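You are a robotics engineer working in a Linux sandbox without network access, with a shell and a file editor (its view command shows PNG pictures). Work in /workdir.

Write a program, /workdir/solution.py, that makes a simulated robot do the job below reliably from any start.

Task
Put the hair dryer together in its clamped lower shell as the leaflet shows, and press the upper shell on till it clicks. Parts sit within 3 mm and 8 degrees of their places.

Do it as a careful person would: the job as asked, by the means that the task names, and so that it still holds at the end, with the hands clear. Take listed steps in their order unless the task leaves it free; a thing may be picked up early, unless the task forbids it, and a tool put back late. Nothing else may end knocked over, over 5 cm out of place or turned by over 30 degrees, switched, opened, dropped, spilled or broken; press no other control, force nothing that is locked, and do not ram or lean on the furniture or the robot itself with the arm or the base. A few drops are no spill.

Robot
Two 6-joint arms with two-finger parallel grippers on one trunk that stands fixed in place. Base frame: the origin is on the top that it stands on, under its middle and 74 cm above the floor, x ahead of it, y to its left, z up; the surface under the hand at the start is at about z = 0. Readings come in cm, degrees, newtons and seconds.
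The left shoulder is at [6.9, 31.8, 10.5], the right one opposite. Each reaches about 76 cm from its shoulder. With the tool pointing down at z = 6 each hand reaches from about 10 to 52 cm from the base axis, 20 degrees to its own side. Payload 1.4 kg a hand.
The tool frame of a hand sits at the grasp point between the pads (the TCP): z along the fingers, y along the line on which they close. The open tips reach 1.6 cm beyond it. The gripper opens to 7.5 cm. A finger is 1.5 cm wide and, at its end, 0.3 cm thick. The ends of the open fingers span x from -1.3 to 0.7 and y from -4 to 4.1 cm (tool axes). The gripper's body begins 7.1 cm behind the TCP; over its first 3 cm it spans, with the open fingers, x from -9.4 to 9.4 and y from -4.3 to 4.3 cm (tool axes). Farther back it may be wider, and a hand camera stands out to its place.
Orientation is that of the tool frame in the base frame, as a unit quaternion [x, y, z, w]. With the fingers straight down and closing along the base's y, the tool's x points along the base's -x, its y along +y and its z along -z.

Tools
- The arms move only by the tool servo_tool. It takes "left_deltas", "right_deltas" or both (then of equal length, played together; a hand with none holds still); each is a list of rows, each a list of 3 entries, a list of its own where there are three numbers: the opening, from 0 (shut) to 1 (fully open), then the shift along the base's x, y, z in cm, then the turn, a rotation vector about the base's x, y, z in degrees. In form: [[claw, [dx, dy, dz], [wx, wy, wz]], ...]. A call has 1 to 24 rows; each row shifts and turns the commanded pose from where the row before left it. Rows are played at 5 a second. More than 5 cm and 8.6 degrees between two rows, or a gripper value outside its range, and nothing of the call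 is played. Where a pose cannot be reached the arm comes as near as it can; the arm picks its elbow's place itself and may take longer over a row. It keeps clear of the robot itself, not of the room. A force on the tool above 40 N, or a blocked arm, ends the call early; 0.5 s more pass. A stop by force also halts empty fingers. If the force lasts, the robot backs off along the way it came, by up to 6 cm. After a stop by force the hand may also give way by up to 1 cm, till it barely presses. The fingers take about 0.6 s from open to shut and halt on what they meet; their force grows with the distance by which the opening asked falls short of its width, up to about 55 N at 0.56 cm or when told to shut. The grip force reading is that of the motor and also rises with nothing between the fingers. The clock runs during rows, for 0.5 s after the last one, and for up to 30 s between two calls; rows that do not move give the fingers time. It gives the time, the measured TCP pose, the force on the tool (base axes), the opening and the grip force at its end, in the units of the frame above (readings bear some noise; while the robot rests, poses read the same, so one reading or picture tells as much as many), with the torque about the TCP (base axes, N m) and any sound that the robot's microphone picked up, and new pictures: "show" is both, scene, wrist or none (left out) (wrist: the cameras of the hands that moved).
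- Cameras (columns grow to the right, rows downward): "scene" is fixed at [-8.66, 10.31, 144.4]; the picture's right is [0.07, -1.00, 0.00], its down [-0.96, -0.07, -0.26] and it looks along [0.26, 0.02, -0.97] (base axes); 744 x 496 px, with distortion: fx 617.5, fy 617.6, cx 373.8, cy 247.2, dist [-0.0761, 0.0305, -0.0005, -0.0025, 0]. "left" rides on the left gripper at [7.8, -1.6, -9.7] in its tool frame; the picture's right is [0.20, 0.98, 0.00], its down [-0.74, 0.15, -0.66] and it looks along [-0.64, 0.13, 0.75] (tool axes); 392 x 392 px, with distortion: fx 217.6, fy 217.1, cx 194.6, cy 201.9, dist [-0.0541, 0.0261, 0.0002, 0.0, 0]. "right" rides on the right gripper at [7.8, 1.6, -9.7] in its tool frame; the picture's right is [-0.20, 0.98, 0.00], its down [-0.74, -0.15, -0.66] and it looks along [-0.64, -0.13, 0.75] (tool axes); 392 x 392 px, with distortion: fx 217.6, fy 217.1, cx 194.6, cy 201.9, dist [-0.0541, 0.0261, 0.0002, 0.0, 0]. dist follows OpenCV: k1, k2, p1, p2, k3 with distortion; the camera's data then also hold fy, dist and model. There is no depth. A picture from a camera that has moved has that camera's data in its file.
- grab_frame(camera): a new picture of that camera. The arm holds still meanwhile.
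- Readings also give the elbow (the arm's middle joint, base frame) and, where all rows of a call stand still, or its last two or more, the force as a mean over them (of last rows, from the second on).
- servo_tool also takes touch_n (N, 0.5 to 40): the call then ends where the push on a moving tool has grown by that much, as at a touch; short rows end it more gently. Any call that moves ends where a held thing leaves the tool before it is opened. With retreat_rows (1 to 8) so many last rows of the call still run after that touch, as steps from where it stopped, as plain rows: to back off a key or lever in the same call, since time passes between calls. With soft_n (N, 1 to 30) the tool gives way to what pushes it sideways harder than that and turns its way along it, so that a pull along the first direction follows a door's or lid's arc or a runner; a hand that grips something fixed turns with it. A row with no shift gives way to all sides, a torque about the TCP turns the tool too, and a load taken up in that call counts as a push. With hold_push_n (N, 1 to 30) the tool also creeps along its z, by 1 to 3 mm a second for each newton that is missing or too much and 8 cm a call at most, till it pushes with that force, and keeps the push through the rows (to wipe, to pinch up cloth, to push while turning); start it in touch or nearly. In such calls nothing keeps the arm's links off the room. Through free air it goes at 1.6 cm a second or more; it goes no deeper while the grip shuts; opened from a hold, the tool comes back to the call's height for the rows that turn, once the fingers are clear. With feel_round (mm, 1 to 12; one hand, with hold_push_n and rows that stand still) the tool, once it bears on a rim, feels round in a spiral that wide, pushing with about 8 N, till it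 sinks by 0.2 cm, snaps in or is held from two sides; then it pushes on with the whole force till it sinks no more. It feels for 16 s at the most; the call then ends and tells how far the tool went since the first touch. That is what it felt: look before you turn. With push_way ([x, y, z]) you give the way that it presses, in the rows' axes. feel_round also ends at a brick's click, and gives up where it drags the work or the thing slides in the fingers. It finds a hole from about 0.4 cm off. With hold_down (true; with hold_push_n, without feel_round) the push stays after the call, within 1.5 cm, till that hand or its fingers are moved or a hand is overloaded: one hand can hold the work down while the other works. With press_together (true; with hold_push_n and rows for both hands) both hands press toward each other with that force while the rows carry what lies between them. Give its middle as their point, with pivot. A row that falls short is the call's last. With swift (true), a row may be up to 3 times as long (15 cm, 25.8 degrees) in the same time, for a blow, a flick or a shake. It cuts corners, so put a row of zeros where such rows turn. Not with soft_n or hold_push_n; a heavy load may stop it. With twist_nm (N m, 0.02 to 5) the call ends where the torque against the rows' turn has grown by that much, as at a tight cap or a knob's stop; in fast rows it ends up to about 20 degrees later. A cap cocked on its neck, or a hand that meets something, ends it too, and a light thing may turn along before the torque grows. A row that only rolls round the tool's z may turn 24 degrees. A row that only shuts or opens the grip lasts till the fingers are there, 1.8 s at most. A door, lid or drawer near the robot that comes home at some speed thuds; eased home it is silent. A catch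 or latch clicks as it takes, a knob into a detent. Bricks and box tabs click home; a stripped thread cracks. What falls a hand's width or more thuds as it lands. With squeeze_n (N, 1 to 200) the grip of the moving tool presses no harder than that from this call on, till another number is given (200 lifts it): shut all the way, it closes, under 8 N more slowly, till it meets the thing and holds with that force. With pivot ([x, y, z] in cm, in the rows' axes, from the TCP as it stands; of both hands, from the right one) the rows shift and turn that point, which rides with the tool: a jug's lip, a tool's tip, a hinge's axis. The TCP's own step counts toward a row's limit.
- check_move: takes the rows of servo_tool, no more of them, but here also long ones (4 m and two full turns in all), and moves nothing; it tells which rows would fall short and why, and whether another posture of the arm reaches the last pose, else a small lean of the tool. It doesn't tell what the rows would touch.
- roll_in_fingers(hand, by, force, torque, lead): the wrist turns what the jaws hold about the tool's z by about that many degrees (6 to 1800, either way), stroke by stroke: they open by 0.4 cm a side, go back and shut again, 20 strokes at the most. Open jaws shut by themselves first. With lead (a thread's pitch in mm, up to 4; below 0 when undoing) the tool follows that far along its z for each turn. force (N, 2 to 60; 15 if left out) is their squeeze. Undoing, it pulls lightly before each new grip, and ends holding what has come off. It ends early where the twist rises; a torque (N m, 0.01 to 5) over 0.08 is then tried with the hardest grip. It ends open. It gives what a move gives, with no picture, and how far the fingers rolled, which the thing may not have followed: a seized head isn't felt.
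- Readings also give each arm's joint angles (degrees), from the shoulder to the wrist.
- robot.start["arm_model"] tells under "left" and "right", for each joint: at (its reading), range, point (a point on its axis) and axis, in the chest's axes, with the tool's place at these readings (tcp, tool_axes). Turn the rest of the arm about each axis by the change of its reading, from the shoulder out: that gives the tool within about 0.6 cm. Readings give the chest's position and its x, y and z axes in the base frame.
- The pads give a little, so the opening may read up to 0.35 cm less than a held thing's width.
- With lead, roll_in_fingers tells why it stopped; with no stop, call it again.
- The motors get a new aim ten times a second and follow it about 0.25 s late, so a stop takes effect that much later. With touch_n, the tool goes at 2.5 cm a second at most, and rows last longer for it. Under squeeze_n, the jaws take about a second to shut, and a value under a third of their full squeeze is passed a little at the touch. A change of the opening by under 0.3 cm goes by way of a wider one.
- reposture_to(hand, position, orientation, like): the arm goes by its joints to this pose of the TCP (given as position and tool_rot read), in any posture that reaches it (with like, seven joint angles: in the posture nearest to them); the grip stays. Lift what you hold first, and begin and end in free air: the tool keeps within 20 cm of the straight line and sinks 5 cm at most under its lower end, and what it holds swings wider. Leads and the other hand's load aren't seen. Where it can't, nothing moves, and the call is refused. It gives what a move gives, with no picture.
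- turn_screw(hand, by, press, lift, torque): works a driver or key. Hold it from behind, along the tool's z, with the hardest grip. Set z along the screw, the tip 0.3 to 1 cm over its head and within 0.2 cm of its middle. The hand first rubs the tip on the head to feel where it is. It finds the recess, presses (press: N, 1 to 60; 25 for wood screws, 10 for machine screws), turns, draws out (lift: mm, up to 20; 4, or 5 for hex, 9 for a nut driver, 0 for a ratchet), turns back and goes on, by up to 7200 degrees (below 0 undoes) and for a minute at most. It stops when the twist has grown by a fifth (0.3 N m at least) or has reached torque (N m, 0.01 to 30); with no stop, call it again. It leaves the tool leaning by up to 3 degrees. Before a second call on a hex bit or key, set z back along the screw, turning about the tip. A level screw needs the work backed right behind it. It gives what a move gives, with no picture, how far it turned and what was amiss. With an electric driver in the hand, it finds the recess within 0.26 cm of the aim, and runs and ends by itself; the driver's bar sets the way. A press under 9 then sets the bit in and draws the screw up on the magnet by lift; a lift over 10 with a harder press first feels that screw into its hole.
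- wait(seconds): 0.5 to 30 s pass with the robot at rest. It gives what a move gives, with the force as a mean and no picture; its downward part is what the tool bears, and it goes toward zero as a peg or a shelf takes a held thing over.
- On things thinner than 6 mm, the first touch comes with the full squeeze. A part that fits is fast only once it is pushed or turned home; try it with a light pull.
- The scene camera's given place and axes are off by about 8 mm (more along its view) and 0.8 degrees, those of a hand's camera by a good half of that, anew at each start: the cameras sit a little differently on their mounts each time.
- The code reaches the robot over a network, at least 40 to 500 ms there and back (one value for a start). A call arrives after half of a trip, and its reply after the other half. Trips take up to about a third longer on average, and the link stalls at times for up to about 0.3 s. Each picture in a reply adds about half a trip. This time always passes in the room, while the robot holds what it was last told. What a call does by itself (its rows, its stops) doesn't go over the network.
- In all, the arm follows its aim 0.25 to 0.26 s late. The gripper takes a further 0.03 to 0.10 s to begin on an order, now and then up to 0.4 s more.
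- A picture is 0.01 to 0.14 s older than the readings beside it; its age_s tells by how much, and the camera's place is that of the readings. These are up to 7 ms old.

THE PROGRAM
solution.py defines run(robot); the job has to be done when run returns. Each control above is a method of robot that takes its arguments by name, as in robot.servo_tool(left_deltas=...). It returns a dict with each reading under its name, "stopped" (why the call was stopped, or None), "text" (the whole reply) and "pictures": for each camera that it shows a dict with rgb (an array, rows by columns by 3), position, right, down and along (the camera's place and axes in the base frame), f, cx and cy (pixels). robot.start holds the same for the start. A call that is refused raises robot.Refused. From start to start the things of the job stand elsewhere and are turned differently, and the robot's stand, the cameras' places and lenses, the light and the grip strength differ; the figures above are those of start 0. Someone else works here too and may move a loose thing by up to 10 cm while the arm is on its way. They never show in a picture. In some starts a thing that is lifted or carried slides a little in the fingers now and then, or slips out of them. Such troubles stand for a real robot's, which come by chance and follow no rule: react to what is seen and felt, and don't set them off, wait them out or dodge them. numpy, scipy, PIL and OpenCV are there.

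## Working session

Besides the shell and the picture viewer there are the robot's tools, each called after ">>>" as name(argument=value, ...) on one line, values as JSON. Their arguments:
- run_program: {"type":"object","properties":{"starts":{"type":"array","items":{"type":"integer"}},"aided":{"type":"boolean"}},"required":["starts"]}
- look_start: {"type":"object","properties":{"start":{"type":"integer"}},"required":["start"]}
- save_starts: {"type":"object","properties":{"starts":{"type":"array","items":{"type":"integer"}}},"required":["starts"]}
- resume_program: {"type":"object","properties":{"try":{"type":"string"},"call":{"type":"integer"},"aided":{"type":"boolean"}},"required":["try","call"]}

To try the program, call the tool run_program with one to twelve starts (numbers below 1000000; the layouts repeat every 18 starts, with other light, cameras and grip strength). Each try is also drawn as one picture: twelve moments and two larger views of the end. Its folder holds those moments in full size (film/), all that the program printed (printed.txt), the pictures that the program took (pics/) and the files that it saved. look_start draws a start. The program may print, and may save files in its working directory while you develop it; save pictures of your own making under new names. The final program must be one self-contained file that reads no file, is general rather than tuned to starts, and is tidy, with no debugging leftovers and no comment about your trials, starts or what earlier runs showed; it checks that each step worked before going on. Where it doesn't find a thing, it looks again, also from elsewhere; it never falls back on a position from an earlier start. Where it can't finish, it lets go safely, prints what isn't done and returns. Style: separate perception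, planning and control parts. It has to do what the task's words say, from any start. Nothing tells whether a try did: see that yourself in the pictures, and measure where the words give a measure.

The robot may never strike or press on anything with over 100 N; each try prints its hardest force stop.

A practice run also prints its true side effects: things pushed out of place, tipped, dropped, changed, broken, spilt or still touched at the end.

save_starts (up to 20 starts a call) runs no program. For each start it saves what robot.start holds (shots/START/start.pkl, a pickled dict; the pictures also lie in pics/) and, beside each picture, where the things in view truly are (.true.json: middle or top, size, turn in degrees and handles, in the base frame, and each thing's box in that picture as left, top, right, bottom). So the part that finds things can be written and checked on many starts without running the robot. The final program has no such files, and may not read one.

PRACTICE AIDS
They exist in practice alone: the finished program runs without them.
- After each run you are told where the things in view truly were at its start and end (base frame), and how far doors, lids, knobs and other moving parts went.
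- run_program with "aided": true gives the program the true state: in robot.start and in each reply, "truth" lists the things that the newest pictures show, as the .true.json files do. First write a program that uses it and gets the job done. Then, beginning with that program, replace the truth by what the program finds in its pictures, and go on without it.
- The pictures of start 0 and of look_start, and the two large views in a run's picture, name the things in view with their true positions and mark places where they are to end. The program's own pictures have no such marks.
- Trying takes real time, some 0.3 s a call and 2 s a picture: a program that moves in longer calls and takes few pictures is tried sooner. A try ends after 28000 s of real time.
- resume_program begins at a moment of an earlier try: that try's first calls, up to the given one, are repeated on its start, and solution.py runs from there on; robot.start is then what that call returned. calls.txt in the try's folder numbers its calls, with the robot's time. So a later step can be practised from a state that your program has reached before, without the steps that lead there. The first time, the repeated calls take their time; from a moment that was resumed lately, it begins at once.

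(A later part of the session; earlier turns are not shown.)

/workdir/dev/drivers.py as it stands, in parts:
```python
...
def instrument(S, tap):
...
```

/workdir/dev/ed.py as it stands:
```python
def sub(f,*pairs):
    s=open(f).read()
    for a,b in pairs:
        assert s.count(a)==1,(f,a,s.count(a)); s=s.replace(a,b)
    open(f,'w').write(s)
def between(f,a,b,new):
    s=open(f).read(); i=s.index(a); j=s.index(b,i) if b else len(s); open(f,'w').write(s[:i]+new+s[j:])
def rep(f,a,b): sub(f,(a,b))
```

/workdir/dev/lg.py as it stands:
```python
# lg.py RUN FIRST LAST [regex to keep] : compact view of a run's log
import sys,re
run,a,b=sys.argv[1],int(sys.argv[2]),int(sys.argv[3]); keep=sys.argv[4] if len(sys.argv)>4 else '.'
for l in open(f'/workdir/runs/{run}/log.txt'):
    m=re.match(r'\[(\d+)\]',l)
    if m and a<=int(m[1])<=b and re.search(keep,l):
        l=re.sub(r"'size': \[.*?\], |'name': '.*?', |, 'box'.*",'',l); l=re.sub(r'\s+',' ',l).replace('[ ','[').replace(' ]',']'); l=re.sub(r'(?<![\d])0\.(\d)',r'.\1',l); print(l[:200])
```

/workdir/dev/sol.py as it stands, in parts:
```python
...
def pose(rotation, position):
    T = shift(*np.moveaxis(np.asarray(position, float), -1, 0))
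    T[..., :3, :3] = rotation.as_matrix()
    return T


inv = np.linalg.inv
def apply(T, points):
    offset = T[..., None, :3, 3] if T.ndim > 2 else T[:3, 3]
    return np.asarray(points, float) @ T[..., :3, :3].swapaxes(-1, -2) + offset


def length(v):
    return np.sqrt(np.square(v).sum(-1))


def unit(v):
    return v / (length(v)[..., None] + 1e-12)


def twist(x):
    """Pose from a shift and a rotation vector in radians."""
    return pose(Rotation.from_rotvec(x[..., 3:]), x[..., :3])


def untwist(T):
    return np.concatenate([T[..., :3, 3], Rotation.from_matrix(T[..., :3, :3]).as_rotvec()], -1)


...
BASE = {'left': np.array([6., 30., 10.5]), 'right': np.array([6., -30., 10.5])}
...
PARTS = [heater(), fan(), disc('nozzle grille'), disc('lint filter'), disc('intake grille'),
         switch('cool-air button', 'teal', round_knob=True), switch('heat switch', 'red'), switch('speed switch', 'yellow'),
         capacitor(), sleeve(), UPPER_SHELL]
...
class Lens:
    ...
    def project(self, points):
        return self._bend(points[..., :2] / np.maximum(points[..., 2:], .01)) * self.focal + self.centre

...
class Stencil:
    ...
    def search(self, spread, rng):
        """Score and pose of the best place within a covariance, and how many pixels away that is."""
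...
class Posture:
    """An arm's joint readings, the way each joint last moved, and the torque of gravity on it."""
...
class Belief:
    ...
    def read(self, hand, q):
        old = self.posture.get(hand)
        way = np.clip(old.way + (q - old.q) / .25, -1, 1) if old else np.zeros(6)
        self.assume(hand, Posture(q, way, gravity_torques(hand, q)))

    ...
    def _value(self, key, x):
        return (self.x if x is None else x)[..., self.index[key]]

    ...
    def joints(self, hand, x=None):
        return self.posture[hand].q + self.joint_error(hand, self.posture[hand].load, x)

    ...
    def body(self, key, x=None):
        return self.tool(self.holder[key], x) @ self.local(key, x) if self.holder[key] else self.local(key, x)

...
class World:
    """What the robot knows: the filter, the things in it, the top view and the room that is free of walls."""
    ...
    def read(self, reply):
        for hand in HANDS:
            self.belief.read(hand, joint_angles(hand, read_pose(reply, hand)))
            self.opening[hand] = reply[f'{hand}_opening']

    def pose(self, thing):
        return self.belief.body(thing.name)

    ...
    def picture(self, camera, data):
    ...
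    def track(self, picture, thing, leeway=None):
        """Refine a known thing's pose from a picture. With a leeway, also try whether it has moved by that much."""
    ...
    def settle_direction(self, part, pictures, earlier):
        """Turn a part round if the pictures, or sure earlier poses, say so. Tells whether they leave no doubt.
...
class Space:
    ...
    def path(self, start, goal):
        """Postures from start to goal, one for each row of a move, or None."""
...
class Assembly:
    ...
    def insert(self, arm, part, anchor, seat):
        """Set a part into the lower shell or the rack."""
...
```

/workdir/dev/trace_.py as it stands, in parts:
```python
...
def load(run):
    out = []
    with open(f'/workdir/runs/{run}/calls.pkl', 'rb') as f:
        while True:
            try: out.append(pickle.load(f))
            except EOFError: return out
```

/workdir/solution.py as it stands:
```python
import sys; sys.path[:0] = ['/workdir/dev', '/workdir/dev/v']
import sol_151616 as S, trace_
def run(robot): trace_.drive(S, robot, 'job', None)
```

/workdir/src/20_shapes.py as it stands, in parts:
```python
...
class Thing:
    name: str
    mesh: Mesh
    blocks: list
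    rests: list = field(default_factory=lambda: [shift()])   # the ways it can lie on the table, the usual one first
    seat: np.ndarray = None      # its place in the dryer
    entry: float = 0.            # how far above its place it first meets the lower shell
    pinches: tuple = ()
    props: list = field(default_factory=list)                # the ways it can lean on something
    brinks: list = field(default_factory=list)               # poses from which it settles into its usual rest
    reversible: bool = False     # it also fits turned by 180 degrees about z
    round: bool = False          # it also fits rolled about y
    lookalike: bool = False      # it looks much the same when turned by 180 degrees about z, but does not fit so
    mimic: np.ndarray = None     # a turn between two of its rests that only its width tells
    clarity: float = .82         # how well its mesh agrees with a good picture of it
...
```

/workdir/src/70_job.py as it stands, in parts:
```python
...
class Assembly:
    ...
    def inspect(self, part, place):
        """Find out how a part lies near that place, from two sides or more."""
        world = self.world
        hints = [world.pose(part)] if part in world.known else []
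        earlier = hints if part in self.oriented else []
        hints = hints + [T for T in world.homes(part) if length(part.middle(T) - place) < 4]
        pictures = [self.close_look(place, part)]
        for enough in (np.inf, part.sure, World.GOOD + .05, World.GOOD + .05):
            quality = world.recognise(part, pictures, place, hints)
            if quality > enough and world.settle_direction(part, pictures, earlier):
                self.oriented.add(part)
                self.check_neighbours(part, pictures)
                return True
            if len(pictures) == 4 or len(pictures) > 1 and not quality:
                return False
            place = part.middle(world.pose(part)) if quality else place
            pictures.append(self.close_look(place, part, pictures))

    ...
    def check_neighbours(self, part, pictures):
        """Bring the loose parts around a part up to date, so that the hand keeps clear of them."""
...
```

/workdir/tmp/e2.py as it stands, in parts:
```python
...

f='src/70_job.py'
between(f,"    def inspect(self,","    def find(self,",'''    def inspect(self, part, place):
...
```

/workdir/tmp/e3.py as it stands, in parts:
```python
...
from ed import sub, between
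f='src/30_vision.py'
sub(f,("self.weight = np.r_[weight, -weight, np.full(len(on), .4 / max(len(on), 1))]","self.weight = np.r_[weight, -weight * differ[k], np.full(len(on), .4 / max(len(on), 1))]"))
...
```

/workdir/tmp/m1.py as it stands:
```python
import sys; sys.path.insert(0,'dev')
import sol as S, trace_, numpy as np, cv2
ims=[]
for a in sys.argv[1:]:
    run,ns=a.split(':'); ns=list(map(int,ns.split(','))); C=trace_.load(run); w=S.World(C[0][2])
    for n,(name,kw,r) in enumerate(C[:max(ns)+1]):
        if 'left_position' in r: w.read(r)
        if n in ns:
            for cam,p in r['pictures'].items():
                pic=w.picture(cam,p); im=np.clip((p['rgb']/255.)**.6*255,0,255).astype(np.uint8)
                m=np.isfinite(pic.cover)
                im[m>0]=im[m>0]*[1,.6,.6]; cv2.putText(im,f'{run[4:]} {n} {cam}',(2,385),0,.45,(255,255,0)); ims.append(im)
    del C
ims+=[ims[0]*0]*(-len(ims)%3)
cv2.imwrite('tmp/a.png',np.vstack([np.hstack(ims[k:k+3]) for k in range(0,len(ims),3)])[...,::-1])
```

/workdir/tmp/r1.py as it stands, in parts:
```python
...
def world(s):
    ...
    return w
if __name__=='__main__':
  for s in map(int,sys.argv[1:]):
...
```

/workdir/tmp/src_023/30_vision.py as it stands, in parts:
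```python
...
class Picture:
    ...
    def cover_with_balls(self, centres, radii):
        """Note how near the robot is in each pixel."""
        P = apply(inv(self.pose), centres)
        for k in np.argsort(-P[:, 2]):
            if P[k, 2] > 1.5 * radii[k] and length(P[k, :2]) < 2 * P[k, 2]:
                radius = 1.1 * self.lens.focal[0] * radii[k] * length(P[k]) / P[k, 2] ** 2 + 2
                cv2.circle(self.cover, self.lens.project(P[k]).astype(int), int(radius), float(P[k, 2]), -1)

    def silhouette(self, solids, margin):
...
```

```bash
cd /workdir; cat dev/trace_.py | head -150; ls tmp/*.py | wc -l; grep -n "SLEEVE\|sleeve" src/20_shapes.py
```

```text
"""dev wrapper: logs calls, pictures and world snapshots; drivers"""
import pickle, time, copy, os, traceback, numpy as np, sys
np.set_printoptions(precision=2, suppress=True, linewidth=190)
class Tap:
    def __init__(s, robot):
        s._r, s.start, s.Refused, s.n, s.f, s.truth, s.last = robot, robot.start, robot.Refused, 0, open('calls.pkl', 'wb'), {}, robot.start
        s.note('start', {}, robot.start)
    def note(s, name, kw, r):
        for t in r.get('truth', []): s.truth[t['name']] = t
        pickle.dump((name, kw, r), s.f); s.f.flush(); s.last = r
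    def __getattr__(s, name):
        def call(**kw):
            r = getattr(s._r, name)(**kw); s.n += 1; s.note(name, kw, r)
            if r.get('stopped'): print('   [%d] STOPPED' % s.n, r['stopped'])
            for l in r.get('text','').splitlines():
                if any(x in l for x in ('sound','heard','click','thud','crack','microphone')): print('   [%d]' % s.n, l)
            return r
        return call
def drive(S, robot, name, arg):
    import importlib, drivers
    tap = Tap(robot); t = time.process_time()
    try: getattr(drivers, name)(S, tap, arg)
    except Exception: traceback.print_exc(file=sys.stdout)
    import resource
    print('calls', tap.n, 'cpu %.0f s' % (time.process_time() - t), 'robot time', tap.last.get('t'), 'MB', resource.getrusage(0).ru_maxrss // 1024)
def load(run):
    out = []
    with open(f'/workdir/runs/{run}/calls.pkl', 'rb') as f:
        while True:
            try: out.append(pickle.load(f))
            except EOFError: return out
78
327:def sleeve():
333:    return Thing('cord sleeve', Mesh([box(*flange, 'grey'), *stubs], spacing=.15),
358:         capacitor(), sleeve(), UPPER_SHELL]
```

```bash
cd /workdir; cat dev/drivers.py | head -170; sed -n 322,340p src/20_shapes.py; ls runs/027_start52 | head
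```

```text
import numpy as np, pickle, time, functools
NAMES={'upper shell':'upper dryer shell'}
def instrument(S, tap):
    f=open('log.txt','w'); tr=open('tracks.pkl','wb'); st={'goal':None}
    def log(*a): print('[%d]'%tap.n,*a,file=f,flush=True)
    def wrap(cls,name):
        def deco(fn):
            old=getattr(cls,name); setattr(cls,name,lambda self,*a,**k: fn(old,self,*a,**k))
        return deco
    def yaw(T): return np.degrees(np.arctan2(T[1,0]-T[0,1],T[0,0]+T[1,1]))
    def vs(w,th):
        t=tap.truth.get(NAMES.get(th.name,th.name))
        if th not in w.known or th not in S.PARTS: return ''
        T=w.pose(th); s='at %s y%.0f'%(th.middle(T),yaw(T))
        if t: s+=' err %s y%.0f (t%s)'%(th.middle(T)-t['centre'],(yaw(T)-t['yaw']-90+90)%180-90,t['tilt'])
        if th in w.evidence: s+=' ev%.1f'%w.evidence[th]
        if w.holder(th): s+=' loc %s'%(S.untwist(w.belief.local(th.name)@S.inv(st.get('L',np.eye(4))))*[1,1,1,57.3,57.3,57.3])
        return s
    @wrap(S.World,'picture')
    def _(old,w,cam,data): p=old(w,cam,data); p.n=tap.n; return p
    @wrap(S.World,'track')
    def _(old,w,p,th,*a,**k):
        with w.at(p): T0=w.relation(p,th)(w.belief.x)
        fit=old(w,p,th,*a,**k)
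        with w.at(p): T1=w.relation(p,th)(w.belief.x)
        pickle.dump((p.n,p.camera,th.name,T0,T1,fit and fit.quality),tr); tr.flush()
        d=S.difference(p.pose@T0,p.pose@T1)
        log('  track',p.n,th.name,'q%.2f c%.2f e%.2f n%d d%s'%(fit.quality,fit.colours,fit.edges,fit.size,d) if fit else 'FAIL',vs(w,th)); return fit
    @wrap(S.World,'recognise')
    def _(old,w,th,pics,*a):
        t=time.process_time(); q=old(w,th,pics,*a); log('recognise',th.name,[p.n for p in pics],'q%.2f'%q,vs(w,th),'%.0fs'%(time.process_time()-t))
        for p in pics[-3:] if a else []:
            if q:
                with w.at(p): T1=w.relation(p,th)(w.belief.x)
                pickle.dump((p.n,p.camera,th.name,T1,T1,q),tr)
        return q
    @wrap(S.Router,'next_step')
    def _(old,r):
        t0=time.process_time(); out=old(r); cost,steps=r.chain()
        log('ROUTE',r.part.name,'NONE' if out is None else ' > '.join('%s lean%.0f w%.1f to %s'%(r.moves[m][0],180-S.tilt_of(r.places[t]@r.moves[m][1].T),r.moves[m][1].width,r.places[t][:2,3].round()) for m,o,t in steps)+' %.1f (%.0fs)'%(cost,time.process_time()-t0)); return out
    @wrap(S.Arm,'send')
    def _(old,arm,*a,**k):
        try: return old(arm,*a,**k)
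        finally:
            if st['goal'] is not None: log('     ',st['what'],S.difference(st['goal'],arm.tool),'F',np.round(arm.reply[arm.hand+'_force'],1),'o',arm.reply[arm.hand+'_opening'])
    for name in ('settle','line_up','push','lower','wriggle'):
        @wrap(S.Arm,name)
        def _(old,arm,goal,*a,name=name,**k):
            st['goal'],st['what']=goal,name
            try: return old(arm,goal,*a,**k)
            finally: st['goal']=None
    @wrap(S.Arm,'set_opening')
    def _(old,arm,o,**k): old(arm,o,**k); log('opening',arm.hand,'%.2f ->'%o,arm.reply[arm.hand+'_opening'],'grip',arm.reply[arm.hand+'_grasp_force'])
    for name in ('pick','put_down','insert','find','press','recover','survey','check_inside'):
        if hasattr(S.Assembly,name):
            @wrap(S.Assembly,name)
            def _(old,job,*a,name=name,**k):
                if name=='pick': st['L']=S.inv(a[2])@job.world.pose(a[1])
                log(name.upper(),*[getattr(x,'name',getattr(x,'hand','')) for x in a],'t',tap.last.get('t'))
                try: return old(job,*a,**k)
                except S.Setback as e: log('SETBACK',e); raise
    @wrap(S.Assembly,'in_place')
    def _(old,job,part):
        ok=old(job,part); T=job.world.in_dryer(part)
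        if S.length(T[:3,3]-part.seat[:3,3])<3: log('IN PLACE?',part.name,ok,T[:3,3]-part.seat[:3,3],np.round(part.misfit(T),2),'truth',tap.truth.get(NAMES.get(part.name,part.name)))
        return ok
    return log
def job(S, tap, arg):
    log=instrument(S,tap); job=S.Assembly(tap)
    if arg is None: return job.run()
    job.prepare()
    for k in arg:
        try: job.fit(S.PARTS[k]) if k<10 else job.close()
        except S.Setback as e:
            print('GAVE UP',e)
            if any(job.world.held(h) for h in S.HANDS): break
    print('fitted',[p.name[:6] for p in job.fitted])
    job.withdraw()
def dither(S, tap, arg):
    job=S.Assembly(tap); w=job.world; rng=np.random.default_rng(1); hand='left'; arm=job.arms[hand]
    w.survey.append(w.picture('scene', tap.start['pictures']['scene'])); w.map_room()
    for h in S.HANDS: job.park(h)
    A=np.array([.45,.8,.6,.7,.45,.5])
    def wave(amp,n,rep): return np.repeat([amp*(1-k/n)*(-1)**k for k in range(n)],rep)
    modes={'plain':None,'1.3/6/1':wave(1.3,6,1),'2/8/1':wave(2,8,1),'1.2/6/2':wave(1.2,6,2)}
    res={m:[] for m in modes}
    w.survey.append(job.scene()); w.study_survey(); base=S.shift(38,22,13.5)@S.ry(-12)@S.DOWN
    arm.travel(S.joint_angles(hand,base))
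    for trial in range(9):
        for m,wv in modes.items():
            goal=S.stepped(base,rng.uniform(-1,1,6)*[2,3,1,2,2,4]); arm.bias*=.5
            arm.glide(S.shift(z=1.5)@goal); arm.glide(goal); E=[S.difference(goal,arm.tool)]
            for k in range(4):
                if wv is None: arm.correct(goal); arm.send([arm.command_for(goal)])
                else:
                    if k: arm.correct(goal)
                    else: arm.bias*=1
                    c=arm.command_for(goal); q=S.joint_angles(hand,c)
                    arm.send(list(S.tool_pose(hand,q+np.outer(wv,A*[1,1,-1,1,1,1])))+[c])
                E.append(S.difference(goal,arm.tool))
            res[m].append(E)
    for m,E in res.items():
        E=np.array(E); print(m); 
        for k in range(5): print('   ',k,'rms',np.sqrt((E[:,k]**2).mean(0)).round(3).tolist())
def drop(S, tap, arg):
    """lets go of some parts on their way, to practise finding them again"""
    log=instrument(S,tap); job=S.Assembly(tap); job.PATIENCE=4
    fit,drops=arg; rng=np.random.default_rng(int(abs(tap.start['pictures']['scene']['position'][0])*1e4))
    left={S.PARTS[k]:int(rng.integers(4,24)) for k in drops}; old=S.Arm.send
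    def send(arm,commands,**k):
        part=arm.world.held(arm.hand); commands=list(commands)
        if part not in left: return old(arm,commands,**k)
        if left[part]>len(commands): left[part]-=len(commands); return old(arm,commands,**k)
        n=left.pop(part); old(arm,commands[:n],**k)
        log('LET GO',part.name,'at',part.middle(arm.world.pose(part)))
        c=min(1,(arm.world.opening[arm.hand]+1)/7.5); z=[0,0,0]
        arm.reply=tap.servo_tool(**{arm.hand+'_deltas':[[c,z,z]]*3+[[0,z,z]]*2},show='none'); arm.world.read(arm.reply)
        raise S.Setback('let go')
    S.Arm.send=send
    job.prepare()
    for k in fit:
        try: job.fit(S.PARTS[k]) if k<10 else job.close()
        except S.Setback as e:
            print('GAVE UP',e)
            if any(job.world.held(h) for h in S.HANDS): break
    print('fitted',[p.name[:6] for p in job.fitted])
    job.withdraw()
def roll(S, tap, arg):
    """lets go of the sleeve till it lies rolled"""
    log=instrument(S,tap); job=S.Assembly(tap); job.PATIENCE=7; part=S.PARTS[9]
    rng=np.random.default_rng(3); st={'left':int(rng.integers(8,14)),'drops':0}; old=S.Arm.send
    def send(arm,commands,**k):
        commands=list(commands)
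        if abs(tap.truth.get('cord sleeve',{}).get('tilt',0))>45: st['drops']=9
        if arm.world.held(arm.hand) is not part or st['drops']>3: return old(arm,commands,**k)
        if st['left']>len(commands): st['left']-=len(commands); return old(arm,commands,**k)
        old(arm,commands[:st['left']],**k); st['left']=int(rng.integers(8,14)); st['drops']+=1
        log('LET GO',part.name,'at',part.middle(arm.world.pose(part)))
        c=min(1,(arm.world.opening[arm.hand]+1)/7.5); z=[0,0,0]
        arm.reply=tap.servo_tool(**{arm.hand+'_deltas':[[c,z,z]]*3+[[0,z,z]]*2},show='none'); arm.world.read(arm.reply)
        raise S.Setback('let go')
    S.Arm.send=send
    job.prepare()
    try: job.fit(part)
    except S.Setback as e: print('GAVE UP',e)
    print('fitted',[p.name[:6] for p in job.fitted])
    job.withdraw()
def base(S, tap, arg):
    job=S.Assembly(tap); job.prepare(); w=job.world; job.park('right'); out=[]
    best=None
    q=S.aimed_postures(w,'left',S.BASE['right']-[0,0,3],w.rng.uniform(25,40,60000)); q=q[S.joint_room(q)>6]
    sp=S.Space(w,'left',other=S.PARK); q=q[:3000]; q=q[sp.gaps(q)>4]; eyes=S.camera_poses(w,'left',q)[:,:3,3]; print(len(q))
    k=np.argmin(eyes[:,2]+.3*S.length(eyes-S.BASE['right'])); print(eyes[k])
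    job.arms['left'].travel(q[k],7.5)
    for swing in (0,-45,-85,35):
        try: job.arms['right'].travel(S.PARK+[swing,10,-30,0,0,0])
        except S.Setback as e: print(e); continue
        p=tap.grab_frame(camera='left')['pictures']['left']; out.append((w.belief.camera('left'),w.belief.joints('right').copy(),p))
    pickle.dump(out,open('base.pkl','wb'))
    job.park('left'); job.park('right')
    arm=job.arms['right']
    for x in (16,15,14,13,12):
        for side,tilt in ((0,0),(180,0),(0,10),(0,-10),(180,10),(180,-10),(0,40),(0,-40),(180,40),(180,-40)):
            T=S.shift(x,-34.3,1.18)@S.rz(-96)@S.rz(side)@S.ry(tilt)@S.shift(0,0,.45+S.TIP)@S.DOWN; q=S.joint_angles('right',T)
            if S.joint_room(q)<3: continue
            path=S.tool_pose('right',np.linspace(w.belief.joints('right'),S.joint_angles('right',S.shift(z=4)@T),6)); poses=np.array([arm.command,*path[1:],T])
            rows=[[.4,s[:3].tolist(),s[3:].tolist()] for s in S.difference(poses[:-1],poses[1:])]
            try: txt=tap.check_move(right_deltas=rows)['text']
            except Exception as e: txt='EXC '+str(e)
            print(x,side,tilt,q.round(),'gap %.2f'%S.Space(w,'right',but=S.PARTS,other=S.PARK).gaps(q[None],2.16,.15)[0],txt[:230].replace('\n',' '))
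    return Thing('capacitor', Mesh([box(*body, 'amber')], spacing=.15), [block(*body)],
                 box_rests(*np.transpose(body))[:5], shift(POCKETS['capacitor'][0], 0, FLOOR_Z + 1.05), .65,
                 (Pinch(shift(), 1.8, (.35, -.3)), Pinch(rz(90), 1.1, (.2, -.4), .6)), reversible=True)


def sleeve():
    flange = around(.245), around(1.08), around(1.18)
    stubs = moved(rz(-90), rod([(-2.6, .42), (-1.08, .6), (2.01, .6)], 'grey', 16))
    rests = [shift(z=z + .02 * bool(tip)) @ ry(tip) @ rx(roll) for roll, z in ((0, 1.18), (90, 1.08)) for tip in (0, 16, -16)]
    pinches = (Pinch(shift(), 2.16, (.45, .15, -.4)), Pinch(rx(90), 2.36, (.15,), 1.),
               Pinch(shift(-.3) @ rz(90), 4.6, (-.45, -.15), 1.5))
    return Thing('cord sleeve', Mesh([box(*flange, 'grey'), *stubs], spacing=.15),
                 [block(*flange), drum(.6, (-2.6, 2.)).placed(rz(-90))], rests, shift(-16.03, 0, FLOOR_Z + 1.18), 1.2, pinches,
                 brinks=[shift(z=1.53) @ rx(roll) for roll in (-25, 25)], lookalike=True, mimic=rx(90))


def upper_shell():
    upper, xs, slot, top = (0, 180), (-16.7, -3.9), (-11., -4.88), 1.5
    inside = (xs[0] + .3, xs[1] - .3), around(HANDLE_HALF - .3)
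calls.pkl
calls.txt
film
film.png
log.txt
pics
printed.txt
solution.py
tracks.pkl
```

```bash
cd /workdir; grep -E "recognise" runs/027_start52/log.txt | cut -c1-150 | head -50; python dev/lg.py 027_start52 430 470 | cut -c1-200 | head -50
```

```text
[17] recognise upper shell [17, 14, 12, 9, 7, 5, 3] q0.95 at [ 36.2  -20.43   2.1 ] y-0 err [ 1.1   0.07 -0.1 ] y-0 (t0) 2s
[17] recognise cool-air button [17, 14, 12, 9, 7, 5, 3] q1.00 at [ 18.82 -27.34   1.52] y62 err [-0.08  0.26 -0.08] y1 (t0) 1s
[17] recognise heat switch [17, 14, 12, 9, 7, 5, 3] q0.86 at [23.08  3.07  1.55] y76 err [ 0.38  0.07 -0.05] y7 (t0) 3s
[17] recognise speed switch [17, 14, 12, 9, 7, 5, 3] q0.99 at [ 22.94 -37.8    1.55] y50 err [-0.16  0.5  -0.05] y0 (t0) 1s
[17] recognise capacitor [17, 14, 12, 9, 7, 5, 3] q0.91 at [41.19  4.71  1.04] y58 err [ 0.39  0.01 -0.06] y-4 (t0) 1s
[17] recognise cord sleeve [17, 14, 12, 9, 7, 5, 3] q1.06 at [ 14.95 -33.76   1.18] y-96 err [-0.15  0.54 -0.02] y0 (t0) 1s
[17] recognise fan motor [17, 14, 12, 9, 7, 5, 3] q1.01 at [16.68 48.85  3.63] y92 err [0.18 0.25 0.03] y1 (t0) 1s
[17] recognise heater coil [17, 14, 12, 9, 7, 5, 3] q0.89 at [23.6  23.86  3.2 ] y-43 err [ 0.1   0.06 -0.  ] y-1 (t0) 2s
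[20] recognise heater coil [20] q0.98 at [23.67 23.9   3.18] y-42 err [ 0.17  0.1  -0.02] y-0 (t0) 0s
[22] recognise heater coil [20, 22] q0.92 at [23.75 23.83  3.18] y-42 err [ 0.25  0.03 -0.02] y-0 (t0) 1s
[71] recognise fan motor [71] q1.09 at [16.83 48.86  3.62] y91 err [0.33 0.26 0.02] y-0 (t0) 0s
[73] recognise fan motor [71, 73] q1.00 at [16.79 48.8   3.68] y91 err [0.29 0.2  0.08] y0 (t0) 1s
[231] recognise cool-air button [231] q1.10 at [ 18.41 -27.7    1.55] y60 err [-0.49 -0.1  -0.05] y-1 (t0) 0s
[233] recognise cool-air button [231, 233] q1.06 at [ 18.21 -27.58   1.56] y61 err [-0.69  0.02 -0.04] y-0 (t0) 1s
[266] recognise heat switch [266] q0.98 at [22.33  2.56  1.55] y66 err [-0.37 -0.44 -0.05] y-3 (t0) 0s
[268] recognise heat switch [266, 268] q0.98 at [22.14  2.69  1.59] y66 err [-0.56 -0.31 -0.01] y-3 (t0) 0s
[315] recognise speed switch [315] q1.00 at [ 21.74 -38.47   1.54] y49 err [-1.36 -0.17 -0.06] y-1 (t0) 0s
[317] recognise speed switch [315, 317] q1.02 at [ 21.69 -38.49   1.53] y49 err [-1.41 -0.19 -0.07] y-1 (t0) 1s
[351] recognise capacitor [351] q1.03 at [40.33  4.1   1.04] y62 err [-0.47 -0.6  -0.06] y0 (t0) 0s
[353] recognise capacitor [351, 353] q1.02 at [40.22  4.1   1.03] y61 err [-0.58 -0.6  -0.07] y-1 (t0) 0s
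[399] recognise cord sleeve [399] q1.05 at [ 13.44 -34.2    1.19] y-97 err [-1.66  0.1  -0.01] y-1 (t0) 1s
[403] recognise cord sleeve [399, 403] q1.09 at [ 13.54 -34.28   1.25] y-97 err [-1.56  0.02  0.05] y-1 (t0) 1s
[406] recognise cord sleeve [399, 403, 406] q1.13 at [ 13.62 -34.53   1.21] y-97 err [-1.48 -0.23  0.01] y-1 (t0) 1s
[418] recognise cord sleeve [418] q0.00  2s
[421] recognise cord sleeve [418, 421] q1.12 at [ 13.26 -34.55   1.18] y-96 err [-1.84 -0.25 -0.02] y-0 (t0) 1s
[430] recognise cord sleeve [430] q1.10 at [ 13.72 -34.4    1.18] y-97 err [-1.38 -0.1  -0.02] y-1 (t0) 0s
[434] recognise cord sleeve [430, 434] q1.10 at [ 13.72 -34.4    1.18] y-97 err [-1.38 -0.1  -0.02] y-1 (t0) 1s
[524] recognise upper shell [524] q1.08 at [ 34.39 -20.71   2.38] y-1 err [-0.71 -0.21  0.18] y-1 (t0) 1s
[526] recognise upper shell [524, 526] q0.98 at [ 34.29 -20.68   2.25] y-1 err [-0.81 -0.18  0.05] y-1 (t0) 1s
[430] recognise cord sleeve [430] q1.10 at [13.72 -34.4 1.18] y-97 err [-1.38 -.1 -.02] y-1 (t0) 0s 
[434] recognise cord sleeve [430, 434] q1.10 at [13.72 -34.4 1.18] y-97 err [-1.38 -.1 -.02] y-1 (t0) 1s 
[434] ROUTE cord sleeve NONE 
[434] ROUTE cord sleeve right lean40 w4.6 to [20. -5.] > left lean0 w2.2 to [19. 14.] 15.2 (4s) 
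[436] PICK right cord sleeve t 659.1 
[438] settle [.04 .14 .15 .48 -.07 .08] F [-.3 -.8 .7] o 5.07 
[439] track 439 cord sleeve q1.08 c.95 e.82 n10 d[.09 .15 0. -.03 .06 -2.01] at [13.83 -34.25 1.18] y-99 err [-1.27 .05 -.02] y-3 (t0) ev2.8 
[440] settle [.06 -.01 .1 .05 -.31 .68] F [.9 0. 1.2] o 5.07 
[441] track 441 cord sleeve q1.04 c.92 e.79 n70 d[-.01 -.08 -.02 .38 .59 .88] at [13.8 -34.32 1.16] y-98 err [-1.3 -.02 -.04] y-2 (t0) ev3.6 
[442] line_up [-.01 .07 1.65 -.31 -.35 -.14] F [-2.2 .5 .3] o 5.07 
[443] line_up [.03 .07 1.51 -.21 -.21 -.15] F [-.6 0. .6] o 5.07 
[444] line_up [.06 .06 1.26 -.21 -.21 -.14] F [-.6 0. -.1] o 5.07 
[445] line_up [.01 .02 1. .22 .21 -.01] F [.3 .9 .7] o 5.07 
[446] line_up [.08 .01 .8 .1 -.03 -.02] F [.4 .9 1.5] o 5.07 
[447] line_up [.05 .03 .65 .09 -.03 -.03] F [-.6 .7 1.8] o 5.07 
[448] line_up [.01 .05 .38 .08 -.03 -.05] F [-.6 .1 .7] o 5.07 
[449] settle [-0. .02 .31 .15 -.05 .08] F [1.2 .5 4.] o 5.09 
[450] settle [-.01 -.01 .26 .39 -.08 .17] F [-.4 .1 6.1] o 5.08 
[451] settle [.03 -.01 .25 .42 -.08 .23] F [1.3 -.7 8.4] o 5.05 
[452] settle [.02 -.01 .24 .43 -.08 .24] F [.4 -.8 9.3] o 5.05 
[453] settle [.01 -.02 .24 .43 -.08 .25] F [.6 -.5 9.8] o 5.07 
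[454] settle [.03 -.01 .27 .41 .2 .13] F [-.2 -.5 10.7] o 5.07 
[455] settle [.03 -.02 .28 .43 .32 .13] F [.3 -.9 11.5] o 5.07 
[456] opening right .00 -> 4.5 grip 32.2 
[458] track 458 cord sleeve q1.13 c.96 e.89 n73 d[.03 -.02 .01 .1 -.03 .1] at [13.78 -34.2 3.37] y-98 err [-1.22 -.1 .17] y-1 (t1) ev4.2 loc [-.2 -.01 .18 -.01 -.43 -.14] 
[458] ROUTE cord sleeve right lean40 w4.6 to [20. -5.] > left lean0 w2.2 to [19. 14.] 2.9 (0s) 
[458] PUT_DOWN right cord sleeve t None 
[461] track 461 cord sleeve q1.18 c.96 e.97 n77 d[-0. -0. -.01 .08 -.07 -.06] at [20.37 -5.03 4.62] y-150 err [-.63 -.03 .32] y-1 (t2) ev4.7 loc [-.21 -.02 .18 -.13 -.4 -.15] 
[462] settle [.24 .02 -.02 -.17 -.68 -.02] F [.6 -.2 0.] o 4.5 
[463] line_up [.21 .03 1.58 -.17 -.69 -.02] F [-.5 -.1 1.2] o 4.5 
[464] line_up [.15 .02 1.39 -.36 -.29 -.03] F [.2 -.7 1.4] o 4.5 
[465] line_up [-.02 .02 1.15 -.05 -.18 -.12] F [.3 -.9 1.2] o 4.5 
[466] line_up [-.06 0. .94 .07 -.21 -.17] F [-.2 -.5 .7] o 4.5 
[467] lower [.05 .03 .68 -.1 -.08 -.15] F [-.6 -.6 2.] o 4.5 
[468] lower [.01 .04 .46 -.04 -.12 -.23] F [-.1 -.2 1.8] o 4.5 
[469] lower [-.1 .05 .3 .44 .31 .33] F [-1.7 .6 1.6] o 4.5 
[470] lower [-.11 .09 .26 .66 .48 .28] F [-2.7 -1.1 6.1] o 4.5 
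```

```bash
cd /workdir; cat > tmp/replay.py <<'EOF'
"""replay.py RUN [last]: feeds a run's replies to the program version that made it; hooks may be set by importing"""
import sys, re, importlib, numpy as np, os
sys.path[:0]=['/workdir/dev','/workdir/dev/v']
import trace_
class End(Exception): pass
class Fake:
    Refused=type('Refused',(Exception,),{})
    def __init__(s,run,last,hook): s.C=trace_.load(run); s.start=s.C[0][2]; s.n=0; s.lastn=min(last,len(s.C)-1); s.hook=hook
    def __getattr__(s,name):
        def call(**kw):
            s.hook(s)
            s.n+=1
            if s.n>s.lastn: raise End
            nm,k,r=s.C[s.n]
            if nm!=name: print('DIVERGED at',s.n,nm,name); raise End
            return r
        return call
def module(run): return importlib.import_module(re.search(r'sol_\d+',open(f'/workdir/runs/{run}/solution.py').read()).group())
def replay(run,last=10**9,hook=lambda f:None,S=None):
    S=S or module(run); f=Fake(run,last,lambda f:hook(f)); f.job=job=S.Assembly(f)
    try: job.run()
    except End: pass
    return S,f,job
if __name__=='__main__':
    def hook(f):
        if f.n%20==0:
            b=f.job.world.belief; sd=np.sqrt(np.diag(b.P))
            print(f.n,*[f"{h} {b._value((h,'stand'),None)} sd {sd[b.index[h,'stand']]} j1 {b._value((h,'offset'),None)[0]:.2f}" for h in ('left','right')], b.body('lower shell')[:2,3] if 'lower shell' in b.index else '',flush=True)
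    S,f,job=replay(sys.argv[1],int(sys.argv[2]),hook)
    import pickle; w=job.world
    pickle.dump((w.belief.x,w.belief.P,w.belief.index,w.belief.origin,w.belief.holder,w.belief.posture,[t.name for t in w.known],w.tones),open('tmp/snap.pkl','wb'))
EOF
grep -n "LOWER_SHELL =\|Thing('lower\|Thing('fixt" src/20_shapes.py; time OMP_NUM_THREADS=1 python tmp/replay.py 027_start52 411
```

```text
242:    return Thing('lower shell', Mesh(solids, moved(shift(z=AXIS_Z), tube(NOZZLE, .35, 'metal', lower))), blocks)
0 left [-0. -0. -0.] sd [0.2 0.2 0.3] j1 -0.00 right [-0. -0. -0.] sd [0.2 0.2 0.3] j1 -0.00 
DIVERGED at 20 grab_frame servo_tool
real	0m32.008s
user	0m25.341s
sys	0m0.371s
```

```bash
cd /workdir; python - <<'EOF'
import sys; sys.path.insert(0,'dev')
from ed import sub
sub('tmp/replay.py',("    S=S or module(run); f=Fake(run,last,lambda f:hook(f)); f.job=job=S.Assembly(f)\n","    S=S or module(run); f=Fake(run,last,lambda f:hook(f)); f.truth={}; f.last=f.start\n    import drivers; os.makedirs('/workdir/tmp/rp',exist_ok=True); os.chdir('/workdir/tmp/rp'); drivers.instrument(S,f); os.chdir('/workdir'); f.job=job=S.Assembly(f)\n"))
EOF
time python tmp/replay.py 027_start52 411; diff <(head -40 tmp/rp/log.txt | cut -c1-70) <(head -40 runs/027_start52/log.txt | cut -c1-70) | head
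```

```text
0 left [-0. -0. -0.] sd [0.2 0.2 0.3] j1 -0.00 right [-0. -0. -0.] sd [0.2 0.2 0.3] j1 -0.00 
DIVERGED at 20 grab_frame servo_tool
1c1
< [3] SURVEY t 0.0
---
> [3] SURVEY t None
6c6
< [17]   track 14 upper shell q0.91 c0.93 e0.61 n278 d[-0.4  -0.74 -0.11
---
> [17]   track 14 upper shell q0.91 c0.92 e0.61 n278 d[-0.4  -0.74 -0.11
8c8
< [17]   track 14 cool-air button q1.01 c0.92 e0.74 n111 d[ 0.68 -0.04 -
real	0m43.507s
user	0m39.493s
sys	0m0.594s
```

```bash
cd /workdir; time OMP_NUM_THREADS=1 OPENBLAS_NUM_THREADS=1 python tmp/replay.py 027_start52 411; diff <(head -40 tmp/rp/log.txt | cut -c1-70) <(head -40 runs/027_start52/log.txt | cut -c1-70) | head -20
```

```text
0 left [-0. -0. -0.] sd [0.2 0.2 0.3] j1 -0.00 right [-0. -0. -0.] sd [0.2 0.2 0.3] j1 -0.00 
20 left [-0.05  0.06 -0.07] sd [0.18 0.17 0.23] j1 -1.25 right [ 0.08 -0.08  0.09] sd [0.19 0.17 0.26] j1 -1.63 [35.63 14.4 ]
40 left [-0.08  0.12  0.21] sd [0.18 0.16 0.15] j1 -1.10 right [ 0.1  -0.13  0.09] sd [0.19 0.17 0.26] j1 -1.72 [35.72 14.33]
60 left [-0.09  0.12  0.09] sd [0.18 0.16 0.13] j1 -1.01 right [ 0.1  -0.13  0.08] sd [0.19 0.17 0.26] j1 -1.75 [35.76 14.31]
80 left [-0.05  0.13  0.24] sd [0.18 0.16 0.12] j1 -1.09 right [ 0.09 -0.14  0.07] sd [0.19 0.17 0.26] j1 -1.71 [35.63 14.33]
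100 left [-0.05  0.14  0.19] sd [0.18 0.16 0.12] j1 -1.19 right [ 0.09 -0.14  0.07] sd [0.19 0.17 0.26] j1 -1.69 [35.6  14.33]
120 left [-0.05  0.14  0.19] sd [0.18 0.16 0.11] j1 -1.19 right [ 0.09 -0.14  0.07] sd [0.19 0.17 0.26] j1 -1.72 [35.62 14.31]
140 left [-0.06  0.15  0.17] sd [0.18 0.16 0.1 ] j1 -1.18 right [ 0.09 -0.15  0.07] sd [0.19 0.17 0.26] j1 -1.73 [35.63 14.3 ]
160 left [-0.06  0.15  0.13] sd [0.18 0.16 0.1 ] j1 -1.15 right [ 0.09 -0.15  0.07] sd [0.19 0.17 0.26] j1 -1.74 [35.63 14.29]
180 left [-0.06  0.15  0.13] sd [0.18 0.16 0.1 ] j1 -1.20 right [ 0.09 -0.15  0.07] sd [0.19 0.17 0.26] j1 -1.74 [35.63 14.29]
200 left [-0.06  0.15  0.11] sd [0.18 0.16 0.1 ] j1 -1.17 right [ 0.1  -0.15  0.07] sd [0.19 0.17 0.26] j1 -1.74 [35.64 14.29]
220 left [-0.07  0.15  0.09] sd [0.18 0.16 0.1 ] j1 -1.19 right [ 0.1  -0.15  0.07] sd [0.19 0.17 0.26] j1 -1.74 [35.64 14.29]
240 left [-0.16  0.07  0.08] sd [0.17 0.16 0.1 ] j1 -1.58 right [ 0.19 -0.07 -0.08] sd [0.19 0.16 0.22] j1 -1.55 [35.44 14.01]
260 left [-0.21  0.17  0.07] sd [0.17 0.14 0.1 ] j1 -1.81 right [ 0.24 -0.18 -0.1 ] sd [0.19 0.14 0.19] j1 -2.05 [35.32 13.99]
280 left [-0.21  0.14  0.1 ] sd [0.17 0.14 0.09] j1 -1.73 right [ 0.24 -0.14 -0.11] sd [0.19 0.14 0.18] j1 -2.00 [35.3  13.99]
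300 left [-0.21  0.14  0.09] sd [0.17 0.14 0.09] j1 -1.73 right [ 0.24 -0.14 -0.11] sd [0.19 0.14 0.18] j1 -1.99 [35.3 14. ]
320 left [-0.22  0.15  0.1 ] sd [0.17 0.14 0.09] j1 -1.79 right [ 0.25 -0.15 -0.15] sd [0.19 0.14 0.18] j1 -1.91 [35.28 13.98]
340 left [-0.22  0.16  0.1 ] sd [0.17 0.14 0.09] j1 -1.83 right [ 0.25 -0.16 -0.14] sd [0.18 0.14 0.16] j1 -1.94 [35.27 13.97]
360 left [-0.22  0.14  0.11] sd [0.17 0.14 0.08] j1 -1.79 right [ 0.25 -0.15 -0.12] sd [0.18 0.14 0.16] j1 -1.95 [35.27 13.97]
380 left [-0.22  0.14  0.09] sd [0.17 0.14 0.08] j1 -1.79 right [ 0.25 -0.15 -0.12] sd [0.18 0.14 0.16] j1 -1.96 [35.27 13.97]
400 left [-0.22  0.14  0.09] sd [0.17 0.14 0.08] j1 -1.79 right [ 0.25 -0.15 -0.11] sd [0.18 0.14 0.16] j1 -1.96 [35.27 13.97]
1c1
< [3] SURVEY t 0.0
---
> [3] SURVEY t None
20c20
< [17] FIND heater coil t 0.0
---
> [17] FIND heater coil t None
23c23
< [20] recognise heater coil [20] q0.98 at [23.67 23.9   3.18] y-42 1s
---
> [20] recognise heater coil [20] q0.98 at [23.67 23.9   3.18] y-42 err 
29c29
< [22] PICK left heater coil   t 0.0
---
> [22] PICK left heater coil   t None
real	2m7.835s
user	1m52.752s
sys	0m0.538s
```

```bash
cd /workdir; cat > tmp/m2.py <<'EOF'
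import sys; sys.path.insert(0,'dev')
import sol as S, trace_, numpy as np, cv2, pickle
C=trace_.load('027_start52'); w=S.World(C[0][2]); b=w.belief
b.x,b.P,b.index,b.origin,b.holder,b.posture,names,w.tones=pickle.load(open('tmp/snap.pkl','rb'))
b.posture={h:S.Posture(p.q,p.way,p.load) for h,p in b.posture.items()}
w.known=[t for t in [S.LOWER_SHELL,S.RACK,S.LEAFLET,*S.PARTS] if t.name in names]
for h in S.HANDS: print(h,*[f"{t} {b._value((h,t),None)}" for t in ('offset','sag','play','slack')], S.untwist(S.twist(b._value((h,'mount'),None)))*[1,1,1,57.3,57.3,57.3],sep='\n   ')
w.read(C[411][2]); p=C[412][2]['pictures']['right']; pic=w.picture('right',p)
print(b.joints('right'), b.posture['right'].q, b.posture['right'].load)
im=np.clip((p['rgb']/255.)**.6*255,0,255).astype(np.uint8); m=np.isfinite(pic.cover); im[m]=im[m]*[1,.6,.6]
im=cv2.resize(im,None,fx=2,fy=2)
part=S.PARTS[9]
for uv in pic.lens.project(S.apply(S.inv(pic.pose)@w.pose(part),part.mesh.points[::5])): cv2.circle(im,(2*uv+.5).astype(int),1,(0,255,0),-1)
for z in (0,2):
  for a in np.arange(0,6.3,.2): cv2.circle(im,(2*pic.lens.project(S.apply(S.inv(pic.pose),S.BASE['right']*[1,1,0]+[3.3*np.cos(a),3.3*np.sin(a),z]))).astype(int),2,(255,255,0),-1)
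cv2.imwrite('tmp/a.png',im[...,::-1])
f=w.track(pic,part); print(f and (f.quality,f.size))
print([ (t['name'],t['centre']) for t in C[0][2]['truth']][:14], w.pose(S.LOWER_SHELL)[:3,3])
EOF
rm -f tmp/a.png; sed -i 's/^import sys; sys.path.insert(0,.dev.)/import sys; sys.path[:0]=["dev","dev\/v"]/' tmp/m2.py; python tmp/m2.py; sed -n '/^STAND/,/^POST/p' src/20_shapes.py; grep -n "POST_BALLS" src/20_shapes.py
```

```text
left
   offset [-1.88 -1.39 -0.1  -0.96  2.81  5.48]
   sag [ 0.    0.13  0.11  0.51  0.89 -0.29]
   play [-0.13 -0.03  0.01 -0.03 -0.05 -0.03]
   slack [-0.  0.  0.  0.  0. -0.]
   [ 0.06 -0.54 -0.05 -0.28 -0.05 -0.14]
right
   offset [-1.9  -0.69 -0.68  3.61  2.26 -1.07]
   sag [0.   0.09 0.12 0.36 0.43 0.44]
   play [-0.11  0.03  0.04  0.08 -0.1   0.  ]
   slack [-0.  0.  0.  0. -0.  0.]
   [-0.   -0.24  0.65 -0.07  0.04  0.04]
[-15.32  11.73  37.88  -9.98  -5.23   6.51] [-13.53  11.97  38.16 -13.1   -7.63   7.58] [ 0.    4.85  3.05 -1.14  0.09 -0.  ]
None
[('nozzle grille', [26.5, 34.0, 3.0]), ('lint filter', [27.5, 39.0, 4.1]), ('intake grille', [27.5, 44.0, 4.1]), ('heater coil', [23.5, 23.8, 3.2]), ('fan motor', [16.5, 48.6, 3.6]), ('cool-air button', [18.9, -27.6, 1.6]), ('speed switch', [23.1, -38.3, 1.6]), ('capacitor', [40.8, 4.7, 1.1]), ('cord sleeve', [15.1, -34.3, 1.2]), ('upper dryer shell', [35.1, -20.5, 2.2]), ('leaflet', [56.8, 11.8, 13.3])] [35.25 13.97 -0.06]
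STAND = [block(around(5.5), around(5.5), (0, 10)), block((-12, 3.5), around(3.5), (0, 90)),
         *(block(around(4, base[0]), around(10.2, base[1]), (0, .6)) for base in BASE.values())]


368:POST_BALLS = np.array([[0, 0, 2, 5.5], [0, 0, 7, 4.5]] + [[-.36 * z, 0, 10 + z, 2.8] for z in range(0, 50, 3)])
```

View /workdir/tmp/a.png

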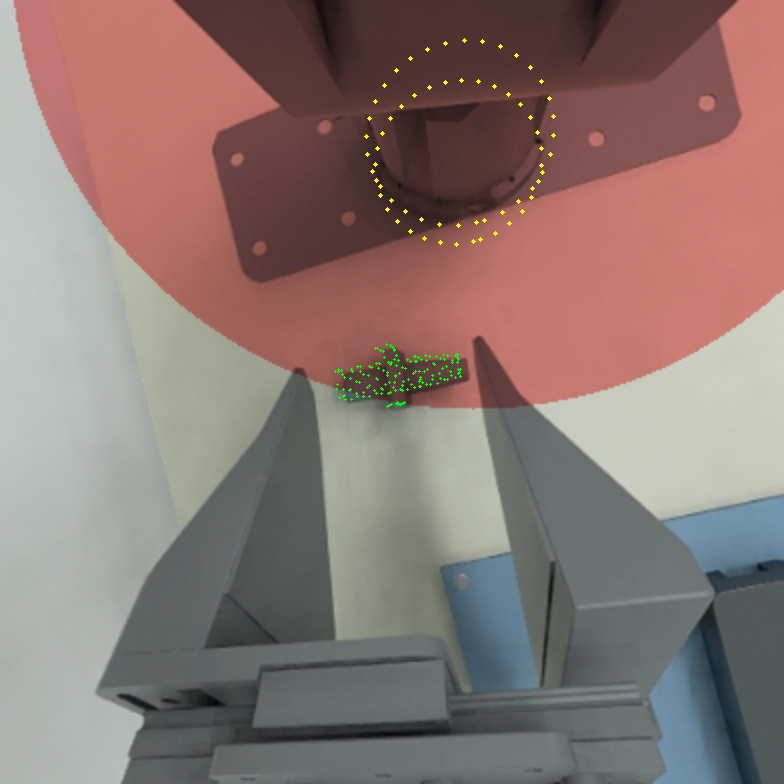

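```bash
cd /workdir; cp -r src tmp/src_027; python - <<'EOF'
import sys; sys.path.insert(0,'dev')
from ed import sub
sub('src/30_vision.py',('''        P = apply(inv(self.pose), centres)
        for k in np.argsort(-P[:, 2]):
            if P[k, 2] > 1.5 * radii[k] and length(P[k, :2]) < 2 * P[k, 2]:
                radius = 1.1 * self.lens.focal[0] * radii[k] * length(P[k]) / P[k, 2] ** 2 + 2
                cv2.circle(self.cover, self.lens.project(P[k]).astype(int), int(radius), float(P[k, 2]), -1)
''','''        P, angle = apply(inv(self.pose), centres), np.linspace(0, 2 * np.pi, 17)[:-1, None, None]
        across = unit(np.cross(P, [0, 1, 0]))
        rims = P + (radii[:, None] + .4) * (np.cos(angle) * across + np.sin(angle) * np.cross(unit(P), across))
        for k in np.argsort(-P[:, 2]):
            if rims[:, k, 2].min() > 1:
                cv2.fillConvexPoly(self.cover, self.lens.project(rims[:, k]).round().astype(np.int32), float(P[k, 2]))
'''))
sub('src/70_job.py',('''            if quality > enough and world.settle_direction(part, pictures, earlier):
                self.oriented.add(part)
                self.check_neighbours(part, pictures)
                return True
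''','''            settled = quality > enough and world.settle_direction(part, pictures, earlier)
            if settled:
                self.oriented.add(part)
            if settled or len(pictures) == 4 and quality > part.sure:
                self.check_neighbours(part, pictures)
                return True
'''))
EOF
./build.sh job; rm -f tmp/a.png; python tmp/m2.py | tail -2 | cut -c1-100; cp tmp/a.png tmp/b.png;  python tmp/m1.py 027_start34:3,7,9,12,14,433,435,530 027_start52:426 2>&1 | tail -1; python dev/lg.py 027_start60 380 420 | cut -c1-200 | tail -30
```

```text
(np.float64(1.0971768219089235), np.float64(58.09547478296268))
[('nozzle grille', [26.5, 34.0, 3.0]), ('lint filter', [27.5, 39.0, 4.1]), ('intake grille', [27.5, 
ValueError: all the input array dimensions except for the concatenation axis must match exactly, but along dimension 0, the array at index 0 has size 496 and the array at index 1 has size 392
[390] line_up [.01 -.02 .76 -.15 .06 -.12] F [-.2 -.4 .7] o .66 
[391] lower [-.05 .01 .41 -.29 -.07 -.22] F [1. .4 .1] o .66 
[392] lower [-.01 -.03 .17 .01 .22 -.08] F [.2 -.1 .1] o .66 
[393] lower [.04 -.07 -.06 -.08 .14 -.09] F [3.3 -2.1 3.4] o .66 
[394] lower [.03 -.06 -.12 -.12 -.06 -.24] F [2.4 -1.6 6.4] o .66 
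[395] lower [.03 -.04 -.13 -.12 -.06 -.18] F [2.7 -1.9 7.9] o .66 
[396] lower [-0. -.06 -.15 -.08 -.21 -.22] F [1.2 -.6 8.6] o .66 
[398] opening left 2.20 -> 2.16 grip .1 
[400] track 400 lower shell q.90 c.79 e.69 n918 d[-.09 .03 -.05 .05 .13 .02] 
[400] track 400 heat switch q1.06 c.94 e.81 n88 d[0. .06 .03 -.36 -.1 -.14] at [32.18 20.05 5.49] y1 err [-.42 .65 -.01] y1 (t0) 
[400] IN PLACE? heat switch True [.02 -.03 -.07] [.06 .76] truth {'centre': [32.6, 19.4, 5.5], 'yaw': 90.0, 'tilt': 0, 'foot_top_z': [4.0, 7.1]} 
[400] FIND speed switch t None 
[403] recognise speed switch [403] q.94 at [28.16 -33.73 1.44] y111 err [.66 .47 -.16] y1 (t0) 1s 
[405] track 405 speed switch q.94 c.87 e.68 n77 d[-.01 -.11 .06 -.64 -.24 -.16] at [28.16 -33.8 1.48] y111 err [.66 .4 -.12] y1 (t0) 
[405] recognise speed switch [403, 405] q.95 at [28.16 -33.8 1.48] y111 err [.66 .4 -.12] y1 (t0) 1s 
[405] ROUTE speed switch right lean0 w.7 to [25. 0.] > left lean0 w.8 to [30. 20.] 2.4 (0s) 
[405] PICK right speed switch t None 
[407] settle [-.04 -.12 .29 -.3 -.3 .01] F [.5 -.8 1.4] o 2.91 
[408] settle [.05 -.09 .21 -.33 -.55 -.11] F [.2 -.2 .4] o 2.91 
[409] settle [.02 -.07 .07 -.11 -.25 .02] F [-.2 -.5 1.1] o 2.91 
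[410] track 410 speed switch q1.02 c.96 e.73 n102 d[-.02 -.01 -.01 -0. .33 -.62] at [28.16 -33.81 1.48] y111 err [.66 .39 -.12] y1 (t0) 
[411] settle [.1 .05 .05 -.06 -.25 .25] F [-2.1 -.6 1.1] o 2.91 
[412] track 412 speed switch q.96 c.94 e.66 n112 d[.06 -.01 0. -0. .04 -.15] at [28.17 -33.81 1.47] y110 err [.67 .39 -.13] y0 (t0) 
[413] settle [.05 .05 .08 -.06 -.31 .26] F [.9 .6 .5] o 2.91 
[414] opening right .00 -> 1.3 grip 32.3 
[415] opening right 2.90 -> 2.87 grip .1 
[416] settle [-.04 .1 -.28 0. .03 .17] F [-.2 -.7 .4] o 2.87 
[417] settle [-.09 -.02 -.23 .03 .27 -.13] F [-2.8 .4 -.5] o 2.87 
[418] settle [-.02 .01 -.07 .07 .24 .01] F [-1. .5 -1.4] o 2.87 
[419] opening right .00 -> .68 grip 42.7 
```

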